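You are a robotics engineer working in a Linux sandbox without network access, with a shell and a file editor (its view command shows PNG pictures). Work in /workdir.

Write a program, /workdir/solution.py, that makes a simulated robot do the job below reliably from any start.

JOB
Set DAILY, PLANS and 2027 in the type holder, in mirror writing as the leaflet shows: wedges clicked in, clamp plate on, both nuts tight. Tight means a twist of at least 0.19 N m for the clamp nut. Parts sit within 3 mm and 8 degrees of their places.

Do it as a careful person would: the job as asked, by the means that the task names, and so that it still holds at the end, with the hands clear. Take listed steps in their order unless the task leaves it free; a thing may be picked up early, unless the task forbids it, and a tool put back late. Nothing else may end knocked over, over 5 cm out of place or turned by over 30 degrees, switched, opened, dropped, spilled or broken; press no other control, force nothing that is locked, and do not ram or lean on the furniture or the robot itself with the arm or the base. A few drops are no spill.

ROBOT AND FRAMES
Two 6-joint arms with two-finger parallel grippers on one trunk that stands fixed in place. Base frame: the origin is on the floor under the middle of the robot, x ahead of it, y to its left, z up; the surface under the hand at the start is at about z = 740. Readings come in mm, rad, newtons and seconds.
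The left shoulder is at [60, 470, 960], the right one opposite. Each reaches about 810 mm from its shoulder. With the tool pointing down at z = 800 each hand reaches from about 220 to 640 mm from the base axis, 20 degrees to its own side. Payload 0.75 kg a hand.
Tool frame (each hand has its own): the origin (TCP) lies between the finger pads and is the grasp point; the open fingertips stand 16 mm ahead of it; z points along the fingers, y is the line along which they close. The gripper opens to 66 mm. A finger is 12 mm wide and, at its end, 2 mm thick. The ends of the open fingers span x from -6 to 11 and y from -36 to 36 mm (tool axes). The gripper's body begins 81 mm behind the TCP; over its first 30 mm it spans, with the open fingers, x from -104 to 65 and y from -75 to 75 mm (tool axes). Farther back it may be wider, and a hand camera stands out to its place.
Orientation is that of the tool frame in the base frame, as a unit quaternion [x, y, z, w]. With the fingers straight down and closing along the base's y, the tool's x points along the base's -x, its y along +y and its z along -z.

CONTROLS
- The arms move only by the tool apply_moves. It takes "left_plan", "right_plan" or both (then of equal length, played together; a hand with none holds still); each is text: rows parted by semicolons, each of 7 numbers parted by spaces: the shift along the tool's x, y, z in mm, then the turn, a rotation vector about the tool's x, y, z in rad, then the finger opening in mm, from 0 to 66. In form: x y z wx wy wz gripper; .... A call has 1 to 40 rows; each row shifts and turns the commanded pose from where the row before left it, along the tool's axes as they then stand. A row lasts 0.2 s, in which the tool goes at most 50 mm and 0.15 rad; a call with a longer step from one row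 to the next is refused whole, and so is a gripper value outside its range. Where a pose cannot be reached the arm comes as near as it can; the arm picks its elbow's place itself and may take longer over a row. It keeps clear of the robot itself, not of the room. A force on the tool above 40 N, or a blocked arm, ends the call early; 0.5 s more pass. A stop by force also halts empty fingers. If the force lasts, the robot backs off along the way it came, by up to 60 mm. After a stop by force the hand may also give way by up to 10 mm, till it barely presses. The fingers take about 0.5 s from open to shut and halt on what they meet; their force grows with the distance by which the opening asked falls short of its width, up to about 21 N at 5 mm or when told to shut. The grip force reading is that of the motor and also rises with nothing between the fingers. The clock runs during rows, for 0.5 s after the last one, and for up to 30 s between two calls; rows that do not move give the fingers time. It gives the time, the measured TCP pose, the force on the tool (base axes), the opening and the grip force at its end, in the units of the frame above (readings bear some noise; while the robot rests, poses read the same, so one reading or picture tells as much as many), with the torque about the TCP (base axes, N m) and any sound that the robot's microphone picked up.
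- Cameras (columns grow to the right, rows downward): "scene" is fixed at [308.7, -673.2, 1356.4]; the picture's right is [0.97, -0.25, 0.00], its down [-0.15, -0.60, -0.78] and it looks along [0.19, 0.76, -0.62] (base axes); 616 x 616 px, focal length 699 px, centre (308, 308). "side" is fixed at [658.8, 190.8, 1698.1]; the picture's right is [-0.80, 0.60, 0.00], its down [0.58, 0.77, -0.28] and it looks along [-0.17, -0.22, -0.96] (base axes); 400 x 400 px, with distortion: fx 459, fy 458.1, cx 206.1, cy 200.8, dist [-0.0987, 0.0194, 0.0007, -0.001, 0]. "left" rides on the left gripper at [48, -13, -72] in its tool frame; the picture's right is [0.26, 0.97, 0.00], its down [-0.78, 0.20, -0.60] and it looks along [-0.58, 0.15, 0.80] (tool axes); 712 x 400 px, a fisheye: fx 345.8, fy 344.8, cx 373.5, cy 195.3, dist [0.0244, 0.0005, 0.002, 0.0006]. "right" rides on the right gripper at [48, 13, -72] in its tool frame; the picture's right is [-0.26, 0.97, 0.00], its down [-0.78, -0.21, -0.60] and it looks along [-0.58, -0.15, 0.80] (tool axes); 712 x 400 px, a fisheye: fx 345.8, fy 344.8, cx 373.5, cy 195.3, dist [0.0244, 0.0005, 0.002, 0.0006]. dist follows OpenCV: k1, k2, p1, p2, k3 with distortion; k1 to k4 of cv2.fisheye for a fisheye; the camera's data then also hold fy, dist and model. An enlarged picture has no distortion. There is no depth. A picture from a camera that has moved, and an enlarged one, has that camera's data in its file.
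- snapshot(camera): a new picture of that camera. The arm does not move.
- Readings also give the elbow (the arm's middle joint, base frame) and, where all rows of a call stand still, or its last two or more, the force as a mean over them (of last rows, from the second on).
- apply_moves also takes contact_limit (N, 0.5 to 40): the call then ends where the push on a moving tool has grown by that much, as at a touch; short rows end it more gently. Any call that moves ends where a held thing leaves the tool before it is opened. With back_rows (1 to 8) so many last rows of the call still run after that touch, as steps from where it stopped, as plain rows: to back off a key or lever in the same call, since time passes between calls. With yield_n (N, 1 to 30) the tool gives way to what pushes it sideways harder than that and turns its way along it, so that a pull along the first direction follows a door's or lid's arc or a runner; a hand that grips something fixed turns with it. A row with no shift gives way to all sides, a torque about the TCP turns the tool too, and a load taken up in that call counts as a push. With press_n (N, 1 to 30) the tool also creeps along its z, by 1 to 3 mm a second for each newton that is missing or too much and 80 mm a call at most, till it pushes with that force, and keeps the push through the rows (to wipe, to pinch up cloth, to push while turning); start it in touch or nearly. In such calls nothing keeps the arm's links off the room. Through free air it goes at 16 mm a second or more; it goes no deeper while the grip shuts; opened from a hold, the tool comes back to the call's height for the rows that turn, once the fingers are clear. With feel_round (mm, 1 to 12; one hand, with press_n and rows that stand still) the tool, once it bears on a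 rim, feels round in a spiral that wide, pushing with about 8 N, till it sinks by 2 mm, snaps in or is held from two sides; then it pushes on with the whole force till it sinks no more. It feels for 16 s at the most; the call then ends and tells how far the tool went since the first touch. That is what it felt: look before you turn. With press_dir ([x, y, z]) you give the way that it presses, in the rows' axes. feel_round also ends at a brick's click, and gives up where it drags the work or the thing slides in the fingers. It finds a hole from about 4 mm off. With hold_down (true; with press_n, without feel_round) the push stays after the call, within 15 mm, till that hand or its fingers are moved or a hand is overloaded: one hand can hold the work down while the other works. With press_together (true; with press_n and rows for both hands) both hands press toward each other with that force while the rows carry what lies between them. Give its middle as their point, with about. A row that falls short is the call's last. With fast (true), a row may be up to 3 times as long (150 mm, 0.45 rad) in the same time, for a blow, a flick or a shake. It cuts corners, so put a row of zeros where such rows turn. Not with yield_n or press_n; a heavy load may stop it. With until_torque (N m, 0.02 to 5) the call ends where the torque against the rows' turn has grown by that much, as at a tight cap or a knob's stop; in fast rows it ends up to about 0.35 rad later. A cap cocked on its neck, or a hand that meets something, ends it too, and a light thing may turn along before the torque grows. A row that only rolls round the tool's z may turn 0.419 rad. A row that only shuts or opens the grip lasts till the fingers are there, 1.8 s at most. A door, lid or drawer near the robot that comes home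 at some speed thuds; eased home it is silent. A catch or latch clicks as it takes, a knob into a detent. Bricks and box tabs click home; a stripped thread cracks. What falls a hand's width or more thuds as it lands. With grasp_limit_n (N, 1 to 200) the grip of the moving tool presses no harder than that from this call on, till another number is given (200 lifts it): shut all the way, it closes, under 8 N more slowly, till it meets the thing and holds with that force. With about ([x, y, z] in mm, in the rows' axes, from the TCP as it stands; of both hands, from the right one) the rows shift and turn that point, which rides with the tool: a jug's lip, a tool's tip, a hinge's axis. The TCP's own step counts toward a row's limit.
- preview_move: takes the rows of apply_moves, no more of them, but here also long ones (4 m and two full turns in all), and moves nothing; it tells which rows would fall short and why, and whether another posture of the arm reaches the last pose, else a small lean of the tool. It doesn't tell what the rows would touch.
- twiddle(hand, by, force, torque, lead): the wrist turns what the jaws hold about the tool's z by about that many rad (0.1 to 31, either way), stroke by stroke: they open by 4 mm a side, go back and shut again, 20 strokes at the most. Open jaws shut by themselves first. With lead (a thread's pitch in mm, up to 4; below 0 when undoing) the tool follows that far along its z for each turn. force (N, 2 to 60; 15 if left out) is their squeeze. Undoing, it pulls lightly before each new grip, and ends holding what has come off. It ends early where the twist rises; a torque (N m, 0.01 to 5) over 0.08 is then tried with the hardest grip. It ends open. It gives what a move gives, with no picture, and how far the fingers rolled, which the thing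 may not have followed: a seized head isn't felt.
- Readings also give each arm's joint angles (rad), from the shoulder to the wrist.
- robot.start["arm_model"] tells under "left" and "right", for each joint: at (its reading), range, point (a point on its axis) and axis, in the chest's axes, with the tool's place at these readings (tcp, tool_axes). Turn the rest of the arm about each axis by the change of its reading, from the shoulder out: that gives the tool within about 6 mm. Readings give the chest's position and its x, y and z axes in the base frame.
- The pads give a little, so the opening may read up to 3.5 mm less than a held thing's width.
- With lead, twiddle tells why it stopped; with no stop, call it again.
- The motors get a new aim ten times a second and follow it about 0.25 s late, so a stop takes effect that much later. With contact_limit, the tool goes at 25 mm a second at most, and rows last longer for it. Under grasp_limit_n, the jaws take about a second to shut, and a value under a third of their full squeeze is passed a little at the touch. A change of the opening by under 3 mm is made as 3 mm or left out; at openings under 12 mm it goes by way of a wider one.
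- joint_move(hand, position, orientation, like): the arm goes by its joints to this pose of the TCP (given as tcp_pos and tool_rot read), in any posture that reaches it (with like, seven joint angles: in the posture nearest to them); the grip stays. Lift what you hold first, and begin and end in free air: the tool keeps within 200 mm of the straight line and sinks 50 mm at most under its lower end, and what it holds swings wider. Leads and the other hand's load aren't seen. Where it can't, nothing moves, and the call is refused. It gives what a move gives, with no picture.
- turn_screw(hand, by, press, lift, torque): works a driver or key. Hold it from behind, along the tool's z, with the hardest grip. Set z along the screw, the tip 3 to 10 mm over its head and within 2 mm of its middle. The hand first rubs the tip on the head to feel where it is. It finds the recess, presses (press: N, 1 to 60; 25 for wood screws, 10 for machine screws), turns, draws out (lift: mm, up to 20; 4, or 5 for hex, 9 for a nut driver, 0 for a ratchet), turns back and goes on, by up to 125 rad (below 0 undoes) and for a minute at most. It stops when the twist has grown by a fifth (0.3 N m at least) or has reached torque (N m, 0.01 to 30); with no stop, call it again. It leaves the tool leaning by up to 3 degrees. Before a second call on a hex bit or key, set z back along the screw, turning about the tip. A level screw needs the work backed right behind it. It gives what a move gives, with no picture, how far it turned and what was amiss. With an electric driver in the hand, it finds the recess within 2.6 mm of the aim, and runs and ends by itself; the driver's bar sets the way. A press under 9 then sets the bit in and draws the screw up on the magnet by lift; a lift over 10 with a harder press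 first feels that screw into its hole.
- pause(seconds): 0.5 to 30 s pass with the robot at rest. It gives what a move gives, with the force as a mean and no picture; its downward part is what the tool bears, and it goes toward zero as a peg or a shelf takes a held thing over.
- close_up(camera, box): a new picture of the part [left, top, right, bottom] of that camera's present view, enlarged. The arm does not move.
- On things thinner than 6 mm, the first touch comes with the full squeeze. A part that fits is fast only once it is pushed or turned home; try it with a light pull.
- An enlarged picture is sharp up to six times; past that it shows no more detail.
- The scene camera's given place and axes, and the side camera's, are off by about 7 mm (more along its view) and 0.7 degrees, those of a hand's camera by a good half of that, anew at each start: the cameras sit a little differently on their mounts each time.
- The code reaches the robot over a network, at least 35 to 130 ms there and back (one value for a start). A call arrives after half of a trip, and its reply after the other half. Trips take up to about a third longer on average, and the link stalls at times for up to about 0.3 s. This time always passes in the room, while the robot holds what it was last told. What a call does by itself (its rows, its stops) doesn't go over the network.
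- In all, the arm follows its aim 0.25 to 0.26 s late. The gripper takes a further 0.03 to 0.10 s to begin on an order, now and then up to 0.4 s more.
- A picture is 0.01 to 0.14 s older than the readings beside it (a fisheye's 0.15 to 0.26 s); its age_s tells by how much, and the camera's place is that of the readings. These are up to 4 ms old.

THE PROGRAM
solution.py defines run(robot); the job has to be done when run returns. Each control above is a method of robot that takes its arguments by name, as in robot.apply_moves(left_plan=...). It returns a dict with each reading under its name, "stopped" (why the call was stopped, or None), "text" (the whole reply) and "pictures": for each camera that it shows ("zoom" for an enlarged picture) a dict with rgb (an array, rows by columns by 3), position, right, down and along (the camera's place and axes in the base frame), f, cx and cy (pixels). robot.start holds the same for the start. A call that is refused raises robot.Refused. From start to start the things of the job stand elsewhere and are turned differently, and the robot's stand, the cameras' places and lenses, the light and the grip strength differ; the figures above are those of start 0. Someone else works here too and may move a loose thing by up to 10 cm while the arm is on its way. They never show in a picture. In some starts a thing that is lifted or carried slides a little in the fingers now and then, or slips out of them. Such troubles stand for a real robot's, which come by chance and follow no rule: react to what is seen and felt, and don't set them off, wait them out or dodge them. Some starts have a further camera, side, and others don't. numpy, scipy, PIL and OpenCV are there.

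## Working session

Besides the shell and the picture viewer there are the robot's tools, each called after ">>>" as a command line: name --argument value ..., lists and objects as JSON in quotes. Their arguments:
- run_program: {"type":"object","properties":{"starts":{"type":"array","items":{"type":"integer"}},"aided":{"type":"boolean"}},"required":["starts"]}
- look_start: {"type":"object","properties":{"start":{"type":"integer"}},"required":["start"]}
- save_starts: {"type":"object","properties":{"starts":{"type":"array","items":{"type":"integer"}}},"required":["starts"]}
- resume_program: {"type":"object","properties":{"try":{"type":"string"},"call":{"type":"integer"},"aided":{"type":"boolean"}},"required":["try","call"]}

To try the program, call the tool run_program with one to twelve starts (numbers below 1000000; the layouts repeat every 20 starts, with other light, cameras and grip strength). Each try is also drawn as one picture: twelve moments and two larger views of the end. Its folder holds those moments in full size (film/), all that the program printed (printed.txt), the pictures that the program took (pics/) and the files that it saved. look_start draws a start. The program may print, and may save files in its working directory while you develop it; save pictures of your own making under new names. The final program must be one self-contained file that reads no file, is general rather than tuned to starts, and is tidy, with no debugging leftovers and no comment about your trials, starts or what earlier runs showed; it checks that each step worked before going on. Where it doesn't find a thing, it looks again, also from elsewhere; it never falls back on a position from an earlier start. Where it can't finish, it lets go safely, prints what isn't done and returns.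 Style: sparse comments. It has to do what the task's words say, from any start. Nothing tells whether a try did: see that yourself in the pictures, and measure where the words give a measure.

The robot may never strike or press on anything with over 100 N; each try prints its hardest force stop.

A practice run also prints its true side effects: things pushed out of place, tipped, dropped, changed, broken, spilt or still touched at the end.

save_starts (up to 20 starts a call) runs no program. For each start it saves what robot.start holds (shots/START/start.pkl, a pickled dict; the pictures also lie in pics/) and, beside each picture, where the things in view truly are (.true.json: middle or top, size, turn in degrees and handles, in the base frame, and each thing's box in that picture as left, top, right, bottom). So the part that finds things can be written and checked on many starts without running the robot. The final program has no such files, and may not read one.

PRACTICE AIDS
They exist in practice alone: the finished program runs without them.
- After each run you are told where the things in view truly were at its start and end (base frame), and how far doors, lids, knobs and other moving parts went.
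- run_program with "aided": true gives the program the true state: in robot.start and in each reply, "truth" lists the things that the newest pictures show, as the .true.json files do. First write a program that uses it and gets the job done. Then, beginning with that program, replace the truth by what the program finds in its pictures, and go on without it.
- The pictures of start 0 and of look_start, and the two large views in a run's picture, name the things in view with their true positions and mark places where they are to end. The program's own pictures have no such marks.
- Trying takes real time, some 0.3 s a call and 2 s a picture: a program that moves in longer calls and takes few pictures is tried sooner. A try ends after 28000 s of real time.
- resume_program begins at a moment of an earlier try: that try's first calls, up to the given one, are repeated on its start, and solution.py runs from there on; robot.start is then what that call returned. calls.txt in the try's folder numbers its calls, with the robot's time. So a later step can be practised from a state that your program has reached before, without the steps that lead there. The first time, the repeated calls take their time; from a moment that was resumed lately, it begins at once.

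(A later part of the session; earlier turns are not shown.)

```bash
cd /workdir && ls runs | tail -5 && wc -l src/*.py && cat dev/sum.py dev/wedges.py
```

```text
035_start1031
035_start1032
035_start1033
035_start1034
035_start1035
  122 src/a_geom.py
  351 src/b_vision.py
  260 src/c_arm.py
  774 src/d_job.py
 1507 total
# sum.py BATCH : snaps, nut strokes, troubles; montage of the end -> /tmp/m.png
import sys,glob,re,os,numpy as np,cv2
from PIL import Image
ims=[]
for d in sorted(glob.glob('/workdir/runs/%s*'%sys.argv[1])):
    if os.path.exists(d+'/log.txt'):
        L=open(d+'/log.txt').read().split('\n'); out=[]; tw=False
        for l in L:
            if '== tighten' in l: out.append('|'); tw=False
            if '== run_down' in l: tw=False; n=0
            if '== twist_nut' in l: tw=True; cur=[]
            m=re.search(r'roll 0.08 .* M (\S+) (\S+)',l)
            if tw and m: cur.append((float(m[1]),float(m[2])))
            if tw and 'lift tip' in l and cur: out.append('%.2f%s'%(max(abs(c[0]) for c in cur),'r' if cur[-1][1]>min(c[1] for c in cur)+0.55 else '')); cur=[]
        print(d[-4:],'snaps',sum('snap' in l and 'heard' in l for l in L),'thud',sum('thud' in l for l in L),'rescues',sum('== rescue' in l for l in L),*out)
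    im=np.array(Image.open(sorted(glob.glob(d+'/film/*.png'))[-1]).convert('RGB'))
    im=cv2.resize(im[130:430,170:470],(330,330),interpolation=cv2.INTER_CUBIC); cv2.putText(im,d.split('start')[1],(4,18),0,0.6,(255,255,255),2); ims.append(im)
while len(ims)%4: ims.append(ims[0]*0)
Image.fromarray(np.vstack([np.hstack(ims[k:k+4]) for k in range(0,len(ims),4)])).save('/tmp/m.png')
import glob,re,numpy as np
for f in sorted(glob.glob('runs/03[04]*/log.txt')):
    L=open(f).read().split('\n'); out=[]; st=None
    for l in L:
        m=re.search(r'== lower_into_channel right (\S+) (\S+) 3.50',l)
        if m: st='low'; y=float(m[2]); out.append('|%+d %.1f'%(float(m[1]),y))
        m=re.search(r'part \[(.*)\]',l)
        if m and st=='low': p=np.array(m[1].split(),float)
        if '== release' in l and st=='low': out.append('(%.1f)'%p[1]); st=None
        if '== press_wedge' in l: st='p'; n=0; out.append('')
        if st=='p' and ' C [' in l: n+=1; out[-1]=out[-1].replace(str(n-1),'')+str(n)
        if 'snap' in l and 'heard' in l: 
            out[-1]+='*'
        if '== set_' in l: st=None
    print(f[14:18],*out)
```

```bash
cd /workdir && cp -r src dev/src_035 && python3 dev/sum.py 035 && sed -i 's/runs\/03\[04\]\*/runs\/035*/' dev/wedges.py && python3 dev/wedges.py
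```

```text
1024 snaps 3 thud 0 rescues 0 | 0.45 0.53 | 0.28 0.43 0.48
1025 snaps 3 thud 0 rescues 0 | 0.40r 0.44r | 0.50 0.42
1026 snaps 3 thud 0 rescues 0 | 0.53 0.47 | 0.44 0.52
1027 snaps 3 thud 0 rescues 0 | 0.45 0.44 | 0.50 0.50
1028 snaps 3 thud 0 rescues 0 | 0.47 0.53 | 0.53 0.47
1029 snaps 3 thud 0 rescues 0 | 0.43 0.46 | 0.41 0.41
1030 snaps 3 thud 0 rescues 0 | 0.50 0.47 | 0.49 0.43
1031 snaps 3 thud 0 rescues 0 | 0.50 0.48 | 0.35 0.35 0.43 0.41
1032 snaps 3 thud 0 rescues 0 | 0.50 0.55 | 0.41r 0.47
1033 snaps 3 thud 0 rescues 0 | 0.46 0.53 | 0.45 0.42 0.47 0.46
1034 snaps 3 thud 0 rescues 0 | 0.51 0.53 | 0.42 0.48
1035 snaps 3 thud 0 rescues 0 | 0.42 0.44 | 0.47 0.48
1024 |+45 -31.4 (-31.4) *2 |+0 -30.8 (-31.7) *2 |-45 -31.1 (-31.9) *3
1025 |+45 -30.7 (-30.8) *2 |+0 -30.9 (-32.1) *2 |-45 -30.9 (-31.8) *2
1026 |+45 -30.6 (-31.8) *2 |+0 -30.8 (-31.9) *2 |-45 -31.5 (-32.3) *2
1027 |+45 -30.4 (-31.3) *2 |+0 -30.8 (-31.4) *2 |-45 -30.9 (-31.7) *2
1028 |+45 -30.7 (-31.9) *2 |+0 -31.1 (-31.4) *2 |-45 -31.2 (-31.7) *2
1029 |+45 -30.7 (-31.5) *2 |+0 -30.8 (-32.1) *2 |-45 -31.2 (-32.4) *2
1030 |+45 -30.8 (-32.1) *2 |+0 -31.1 (-31.7) *2 |-45 -31.6 (-32.8) 5 *2
1031 |+45 -31.0 (-31.4) *2 |+0 -31.4 (-31.6) *2 |-45 -31.6 (-32.5) *2
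1032 |+45 -30.8 (-31.7) *3 |+0 -30.9 (-31.6) *2 |-45 -31.1 (-31.7) *2
1033 |+45 -30.9 (-31.7) *2 |+0 -31.0 (-31.8) *2 |-45 -31.2 (-31.8) *2
1034 |+45 -30.8 (-31.8) *2 |+0 -31.0 (-31.6) *3 |-45 -31.1 (-31.5) *2
1035 |+45 -30.9 (-31.6) *2 |+0 -31.0 (-31.7) *2 |-45 -31.1 (-31.9) *2
```

```bash
cd /workdir && cat src/d_job.py | sed -n 1,400p
```

```text
TYPE = [KINDS[name] for name in GLYPHS]
FAMILIES = (TYPE, [KINDS['wedge']], [KINDS['nut']], [KINDS['plate']])
TRAVEL_HEIGHT = 92.0
FINE = np.array([0.8, 0.8, 1.2, 1.5, 1.0, 1.0])
FAIR = np.array([1.5, 1.5, 2.5, 2.0, 2.0, 2.0])
TOUCH = (0, 0, 0)
PLATE_PLACE = flat(0, -56.7, BED, -np.pi / 2)
NUT_SEAT, NUT_FLATS, THREAD, FIRST_ROLL = BED + 4, 21.3, 38.0, -2.77
TIGHT, ROLL_FRICTION = 0.19, 0.07
SEARCH = np.vstack([np.zeros((2, 2)), circle(0, 0, 1.2, 6), circle(0, 0, 2.3, 9)])
BACK_OF_MAT = 198.0
FIRST_SPOTS = ((-12, 190), (-12, 285), (115, 215))
FARTHER_SPOTS = (((150, 290), (150, 160)), ((0, 30), (70, 90), (-100, 70)),
                 ((-100, 210), (-90, 340), (20, 380), (115, 330), (130, 75)))
NEEDED = [name for _, text in ROWS for name in text] + ['wedge'] * 3 + ['plate'] + ['nut'] * 2


class Part:
    def __init__(self, kind, T):
        self.kind, self.pose, self.landmark = kind, T, None
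        self.fitted, self.secured, self.turned = False, False, 0.0

    @property
    def xy(self):
        return self.pose[:2, 3]

    @property
    def on_holder(self):
        return (np.abs(self.xy) - 14 < HALF_SIZE).all()


def grasp(heading, lean, ahead, height, at=(0, 0)):
    """A tool pose in a part's frame, with the fingertips at a height and a little ahead of a point."""
    a = np.radians(heading)
    return tips_at([at[0] + ahead * np.cos(a), at[1] + ahead * np.sin(a), height], leaning(heading, lean))


def usual_grasp(kind, heading, lean):
    holds = {'wedge': (1.5, 9.5), 'nut': (2, 4.5), 'plate': (3.5, 9, KNOB), 'stray': (0, 1.5 + lean / 10)}
    return grasp(heading, lean, *holds.get(kind.name, (3, 18)))


def gripped_width(kind, local):
    return 14.0 if kind.size.max() > 100 else kind.size[np.abs(local[:2, 1]).argmax()]


def hand_points(opening):
    """Points on the fingers, the front of the gripper's body and the camera, in the tool's frame."""
    edges = [((x, y, TIP), (far_x, far_y, -45)) for x, far_x in ((6, 22), (0, 0), (-6, -32)) for y, far_y in ((0, 0), (2, 25))]
    edges += [((x, 25, -45), (x, 62, -52)) for x in (-20, 0, 22)]
    finger = np.vstack([np.linspace(a, b, 9) for a, b in edges]) + [0, opening / 2, 0]
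    body = raised(np.moveaxis(np.mgrid[-104:66:13, -75:76:15], 0, -1).reshape(-1, 2), -81.0)
    return np.vstack([finger, finger * [1, -1, 1], body, np.linspace((64, -34, -59), (64, 34, -59), 5)])


class Job:
    def __init__(self, robot):
        self.robot = robot
        self.right, self.left = Arm(robot, 'right'), Arm(robot, 'left')
        self.parts, self.rows, self.views, self.doubtful = [], [[] for _ in ROWS], [], []

    def other(self, arm):
        return self.left if arm is self.right else self.right

    # Getting about and seeing

    def viewpoint(self, arm, x, y, z):
        poses = [tips_at([x, y, z], leaning(heading * arm.sign, 33)) for heading in (90, 75, 60, 45)]
        return next((T for T in poses if arm.room(T) > 0.42), poses[-1])

    def travel(self, arm, goal):
        """Up, across and down to a pose of the tool."""
        now = arm.tool
        height = max(TRAVEL_HEIGHT, min(now[2, 3], goal[2, 3]))
        arm.go(*[shift(z=height - T[2, 3]) @ T for T in (now, goal) if T[2, 3] < height - 3], goal)

    def approach(self, arm, goal, opening):
        """As travel, but directly where the hand is close by already."""
        arm.asked = opening
        if np.linalg.norm((arm.tool - goal)[:2, 3]) < 30:
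            arm.go(goal)
        else:
            self.travel(arm, goal)

    def park(self, arm):
        goal = self.viewpoint(arm, -70, -290 * arm.sign, 140)
        if np.linalg.norm(arm.tool[:3, 3] - goal[:3, 3]) > 40:
            self.travel(arm, goal)
            arm.anchor()

    def cover(self, view, holder):
        for part in self.parts:
            if part.fitted:
                view.cover(part.kind.corners(1.5), holder @ part.pose, FITTED)

    def look(self, arm, box=None):
        view = arm.look(box)
        self.cover(view, np.eye(4))
        if arm.part:
            view.cover(arm.part.kind.corners(3), arm.tool @ arm.held, HELD)
        return view

    def outlines(self):
        return [HOLDER] + [part.landmark for part in self.parts if part.landmark]

    def check(self, arm):
        """Takes the hand's pose from the holder, and that of what it holds from the same picture."""
        view = self.look(arm)
        known = arm.register(view, self.outlines())
        if arm.part:
            kind = arm.part.kind
            turn = 0.03 if kind.period > 1 else 0.001
            T, alike = view.locate(kind, arm.tool @ arm.held, spread(2, 2, 1.5, 0.03, 0.02, turn), 6)
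            if alike < kind.enough:
                raise Failed('%s is not in the hand as it was taken' % kind.name)
            arm.held = inv(arm.tool) @ T
        if not known:
            raise Failed('the holder is not where it was')
        return view

    def take_bearings(self, arm):
        self.park(self.other(arm))
        arm.asked = 66
        if arm.calibrated:
            arm.cov[6:10, 6:10] += spread(5, 5, 0, 0.06)
            self.travel(arm, self.viewpoint(arm, 0, -15 * arm.sign, 110))
            if arm.register(self.look(arm), self.outlines()):
                return
        for x, y in ((-10, -30), (-40, 40), (-30, -110), (50, -80), (-100, 0)):
            arm.asked = 66
            self.travel(arm, self.viewpoint(arm, x, y * arm.sign, 170))
            view, before = arm.look(), arm.state.copy()
            found = view.find_holder([x, y * arm.sign])
            self.cover(view, found)
            found, _, count, share = view.fit(self.outlines(), found, spread(6, 6, 8, 0.04, 0.04, 0.05), 10)
            if count < 120 or share < 0.38:
                continue
            holder = flat(*arm.state[6:10]) @ flat(*found[:2, 3], 0, yaw_of(found))
            arm.state[6:10] = *holder[:3, 3], yaw_of(holder)
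            arm.asked = 44
            for x in (0, 12, -12):
                arm.go(self.viewpoint(arm, x, -15 * arm.sign, 100))
                if arm.calibrated or arm.calibrate(arm.look([243, 20, 503, 280])):
                    if arm.register(self.look(arm), self.outlines()):
                        return
            arm.state = before
        raise Failed('the type holder was not found')

    def note(self, view):
        """Lists the loose parts that stand upright on the mat in a view, save where a part could not be taken."""
        for family in FAMILIES:
            for kind, T, _ in view.detect(family, view.camera[:2, 3], 150):
                part = Part(kind, flat(*T[:2, 3], 0, yaw_of(T)))
                if not part.on_holder and T[0, 3] < BACK_OF_MAT and all(np.linalg.norm(xy - part.xy) > 20 for xy in self.doubtful):
                    self.parts = [p for p in self.parts if np.linalg.norm(p.xy - part.xy) > 15] + [part]

    def missing(self):
        names = [part.kind.name for part in self.parts]
        return [name for name in sorted(set(NEEDED)) if names.count(name) < NEEDED.count(name)]

    def survey(self, arm, spots):
        self.park(self.other(arm))
        arm.asked = 66
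        for x, y in spots:
            self.travel(arm, self.viewpoint(arm, x, -y * arm.sign, 150))
            self.views.append(arm.look(MIDDLE))
            self.note(self.views[-1].copy())

    def take_stock(self):
        """Finds the holder and all loose parts afresh, looking farther afield for any that are missing."""
        self.parts, self.views = [part for part in self.parts if part.fitted], []
        for arm in (self.left, self.right):
            self.take_bearings(arm)
            self.survey(arm, FIRST_SPOTS)
        for part in [p for p in self.parts if p.kind.name == 'nut' and p.fitted and not p.secured]:
            if not self.on_stud(part, 9):
                self.parts.remove(part)
        for spots in FARTHER_SPOTS:
            for arm in (self.right, self.left):
                if self.missing():
                    self.survey(arm, spots)
        for name in self.missing():
            self.rescue(KINDS[name])
        self.doubtful = []
        if self.missing():
            raise Failed('%s not found' % ', '.join(self.missing()))

    def measure(self, view, part, slack=4.5):
        """Where a fitted part lies, or None if it isn't seen at its place and height."""
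        T, alike = view.locate(part.kind, part.pose, spread(2, 2, 0.01, 0.01, 0.01, 0.04), 8)
        rise = view.refine(part.kind, T, spread(2, 2, 4, 0.01, 0.01, 0.04))[0][2, 3] - T[2, 3]
        return T if alike > part.kind.enough and abs(rise) < slack else None

    # Taking and letting go

    def ground(self, X, ignore=None):
        """The height of the mat, the holder, the leaflet or a part under each of some points."""
        heights, parts = np.maximum(0, 2.5 * (X[:, 0] - BACK_OF_MAT)), [p for p in self.parts if p is not ignore]
        boxes = [(p.pose, p.kind.size[:2] / 2, p.kind.top) for p in parts]
        boxes += [(p.pose @ shift(*KNOB), (7, 7), 16) for p in parts if p.kind.name == 'plate']
        boxes += [(flat(*(a + b)[:2] / 2), (b - a)[:2] / 2, b[2]) for a, b in HOLDER.bars] + [(np.eye(4), HALF_SIZE, RAIL)]
        for T, half, top in boxes + [(flat(*stud), (3, 3), STUD_TOP) for stud in STUDS]:
            heights = np.maximum(heights, (T[2, 3] + top) * (np.abs(apply(inv(T), X)[:, :2]) - 2 < half).all(1))
        return heights

    def clearance(self, tool, opening, ignore):
        X = apply(tool, hand_points(opening))
        return (X[:, 2] - self.ground(X, ignore)).min()

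    def opening_for(self, arm, part, T, local):
        """The widest useful opening with which a grasp of the part at T is reached without touching anything."""
        width = gripped_width(part.kind, local)
        if arm.room(T @ local) > 0.42:
            return next((width + gap for gap in (21, 15, 10) if self.clearance(T @ local, width + gap, part) > 0.5), None)

    def fetch(self, name, options):
        """Chooses a loose part and the first arm and grasp that reach it; if none does, it is moved to a better place."""
        parts = sorted((p for p in self.parts if p.kind.name == name and not p.fitted), key=lambda p: p.xy[1])
        for _ in range(4):
            for part in parts:
                part.pose = flat(*part.pose[:3, 3], wrap(yaw_of(part.pose), part.kind.period))
                for arm, local in options(part):
                    if self.opening_for(arm, part, part.pose, local):
                        return arm, part, local
            self.relocate(parts[0], dict(options(parts[0])))
        raise Failed('%s lies where it cannot be taken' % name)

    def free_place(self, arm, part, grasps):
        """A clear spot on the mat for the part that allows the grasps, as nearly square to the holder as may be."""
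        spots = [(x, -y * arm.sign) for x in range(-45, 125, 15) for y in range(145, 335, 15)]
        spots.sort(key=lambda xy: np.linalg.norm(np.subtract(xy, [0, -220 * arm.sign])))
        reach = np.linalg.norm(part.kind.size[:2]) / 2
        for gap in (20, 10):
            clear = [xy for xy in spots if all(
                np.linalg.norm(np.maximum(np.abs(apply(inv(p.pose), [*xy, 0])[:2]) - p.kind.size[:2] / 2, 0)) > reach + gap
                for p in self.parts if p is not part) and abs(xy[1]) > HALF_SIZE[1] + reach + gap]
            for yaw in np.radians(sorted(range(-180, 180, 30), key=abs)):
                for T in (flat(*xy, 0, yaw) for xy in clear[::max(1, len(clear) // 12)]):
                    if all(self.opening_for(arm, part, T, local) for local in grasps):
                        return T

    def put_down(self, arm, T):
        if T is None:
            raise Failed('there is no place to put %s down' % arm.part.kind.name)
        goal = T @ inv(arm.held)
        self.travel(arm, shift(z=36) @ goal)
        arm.settle(shift(z=16) @ goal, FINGERTIPS, FAIR, 2)
        for z in (4, -1):
            arm.step(shift(z=z) @ goal, FINGERTIPS, FAIR, TOUCH)
        self.release(arm, T, arm.opening + 12, 40)

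    def relocate(self, part, arms, wanted=()):
        """Moves a part to a clear spot, where it can also be taken with the wanted grasps.
        If it is hemmed in, the fingers may ease a neighbour aside."""
        options = []
        for arm, side, skew, lean in product(arms, range(4), (0, 9), (0, 14, 28, 38)):
            local = usual_grasp(part.kind, 90 * side + skew, lean)
            room = min(arm.room(part.pose @ local), 1)
            overlap = max(0, 0.5 - self.clearance(part.pose @ local, gripped_width(part.kind, local) + 10, part))
            T = self.free_place(arm, part, [local, *wanted]) if room > 0.42 and overlap < 15 else None
            if T is not None:
                cost = overlap + 0.1 * skew + abs(wrap(yaw_of(T), part.kind.period)) - 0.2 * room
                options.append((cost, len(options), arm, local, T))
        if not options:
            raise Failed('%s is out of reach' % part.kind.name)
        arm, local, T = min(options)[2:]
        self.pick(arm, part, local)
        self.put_down(arm, T)

    def free_hands(self):
        for arm in (self.right, self.left):
            if arm.opening < 5 or arm.asked > 0:
                arm.part = None
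            if arm.tool[2, 3] < TRAVEL_HEIGHT - 10:
                if not arm.part and arm.asked == 0 and arm.opening > 5:
                    arm.grip(min(arm.opening + 10, 66))
                arm.go(shift(z=TRAVEL_HEIGHT - arm.tool[2, 3]) @ arm.tool, pace=10)
            arm.anchor()
            if arm.part:
                self.put_down(arm, self.free_place(arm, arm.part, [inv(arm.held)]))

    def recover(self):
        self.free_hands()
        self.rows = [[part for part in row if part.fitted] for row in self.rows]
        self.take_stock()

    def sight(self, arm, part):
        kind, view = part.kind, self.check(arm) if part.fitted else self.look(arm)
        turn = 0.05 if kind.period > 1 else 0.001
        for z in (0, 7, -7):
            T, alike = view.locate(kind, shift(z=z) @ part.pose, spread(3, 3, 5, 0.01, 0.01, turn), 8 if part.fitted else 20)
            if alike > (kind.enough if part.fitted else kind.plain):
                return flat(*T[:2, 3], FLOOR if part.fitted else T[2, 3], yaw_of(T))
        self.doubtful.append(part.xy)
        raise Failed('%s is not where it was' % kind.name)

    def feel(self, arm, part, local):
        """The pose of a stray part, at the height where the open fingers touch the ground beside it."""
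        arm.settle(shift(z=30) @ part.pose @ local, FINGERTIPS, FAIR, 3)
        for z in (10, -2 if part.pose[2, 3] else -14):
            arm.step(shift(z=z) @ part.pose @ local, FINGERTIPS, FAIR, TOUCH)
        return flat(*part.xy, apply(arm.tool, hand_points(arm.opening))[:, 2].min(), yaw_of(part.pose))

    def pick(self, arm, part, local):
        kind, width, stray = part.kind, gripped_width(part.kind, local), part.kind.name == 'stray'
        self.park(self.other(arm))
        arm.asked = 36 if part.fitted else self.opening_for(arm, part, part.pose, local) or width + 10
        self.travel(arm, shift(z=max(32, 50 - apply(local, FINGERTIPS)[2])) @ part.pose @ local)
        part.pose = self.feel(arm, part, local) if stray else self.sight(arm, part)
        goal = part.pose @ local
        arm.settle(shift(z=20) @ goal, FINGERTIPS, FAIR * 1.3, 3)
        arm.step(shift(z=3) @ goal, FINGERTIPS, FAIR)
        arm.settle(goal, FINGERTIPS, np.array([1.4, 1.4, 1.5 if kind in TYPE else 1.2, 2, 2, 2]), 4)
        held = inv(arm.tool) @ part.pose
        arm.grip(0)
        if abs(arm.opening + 1.5 - width) > (9 if stray else 3):
            self.doubtful.append(part.xy)
            raise Failed('no grip on %s' % kind.name)
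        if kind.name not in ('nut', 'plate'):
            axis = np.abs(held[1, :2]).argmax()
            across = held[:3, axis] * np.sign(held[1, axis])
            held[:3, :3] = rotm(np.cross(across, [0, 1, 0])) @ held[:3, :3]
        middle = apply(held, [*(KNOB if kind.name == 'plate' else (0, 0)), apply(local, FINGERTIPS)[2]])
        arm.part, arm.held, part.fitted, part.landmark = part, shift(y=-middle[1]) @ held, False, None

    def release(self, arm, T, opening, rise=35):
        part = arm.part
        arm.grip(opening)
        arm.part, part.pose = None, T
        part.fitted = part.on_holder
        arm.go(shift(z=rise) @ arm.tool, pace=10)

    # Parts that have fallen

    def strays(self, view, kind, base):
        """Unlisted things that may be of a kind, as (misfit, pose, size); those seen upright have no misfit."""
        view = view.copy()
        for part in self.parts:
            if part.kind.shade in (kind.shade, 'red'):
                view.cover(part.kind.corners(1.5), part.pose, FINGER)
        where = view.camera[:2, 3], 150
        found = [(0, T, kind.size[:2]) for _, T, _ in view.detect([kind], *where, base)]
        found += view.patches(kind, base, *where) if kind.name not in ('nut', 'plate') else []
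        return [stray for stray in found if stray[1][0, 3] < BACK_OF_MAT]

    def inspect(self, arm, kind, xy):
        """Looks down on a spot, and aslant if that shows too little. Returns the stray part there, if any, and whether
        it is upright; its y is the way along which it would have to be tipped."""
        base, found = self.ground(np.array([[*xy, 0]]))[0], []
        self.park(self.other(arm))
        arm.asked = 66
        for x, y in ((-10, 8), (-50, 0), (-10, -40), (25, 25)):
            self.travel(arm, self.viewpoint(arm, xy[0] + x, xy[1] + y * arm.sign, base + 95))
            view = arm.look(MIDDLE)
            self.note(view)
            if kind.name not in self.missing():
                return None, True
            found += [stray for stray in self.strays(view, kind, base) if np.linalg.norm(stray[1][:2, 3] - xy) < 35]
            if any(stray[0] < 8 for stray in found):
                break
        if not found:
            return None, False
        misfit, T, size = min(found, key=lambda stray: stray[0])
        if kind.name in ('nut', 'plate'):
            return Part(kind, flat(*T[:3, 3], yaw_of(T))), True
        yaws = wrap(yaw_of(T) + np.array([0, np.pi / 2]), np.pi)
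        k = min(0, 1, key=lambda k: (min(abs(size[1 - k] - kind.size[2]), 3), abs(yaws[k])))
        box, T = Kind('stray', (size[k], size[1 - k], 25), 25.0, kind.shade, 0, kind.outlines, np.pi), flat(*T[:2, 3], 0, yaws[k])
        return Part(box, shift(z=np.median(self.ground(apply(T, box.corners())))) @ T), misfit == 0

    def stand_up(self, kind, xy):
        """Moves a stray part to a clear place. There the hand takes it leaning back and sets it on its rear edge,
        so that it falls onto that end, until it is seen upright."""
        arm = self.left if kind.name == 'plate' or kind.name in GLYPHS and xy[1] > 0 else self.right
        for _ in range(8):
            part, upright = self.inspect(arm, kind, xy)
            if part is None:
                return
            local = grasp(90 * arm.sign, -35, 0, 7)
            tipped = shift(0, 8 * arm.sign, -3) @ twist([0, 0, 0, 1.22 * arm.sign, 0, 0]) @ shift(y=arm.sign * part.kind.size[1] / 2)
            grasps = () if upright else (local, tipped @ local)
            if upright or part.on_holder or not all(self.opening_for(arm, part, part.pose, g) for g in grasps):
                self.relocate(part, [arm], grasps)
            else:
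                self.pick(arm, part, local)
                self.put_down(arm, part.pose @ tipped)
            xy, self.doubtful = part.xy, []

    def rescue(self, kind):
        found, tried = [stray for view in self.views for base in (0, 16, 32) for stray in self.strays(view, kind, base)], []
        for xy in (stray[1][:2, 3] for stray in sorted(found, key=lambda stray: stray[0])):
            if kind.name in self.missing() and len(tried) < 5 and all(np.linalg.norm(xy - other) > 30 for other in tried):
                tried.append(xy)
                self.stand_up(kind, xy)

    # The channels

    def lower_into_channel(self, arm, x, y, nudge=0.0):
        """Dips one edge of the held part into the channel, brings it to the rail and levels the part there.
        With a nudge, the part comes down that far short of y and first finds what stands ahead of it."""
```

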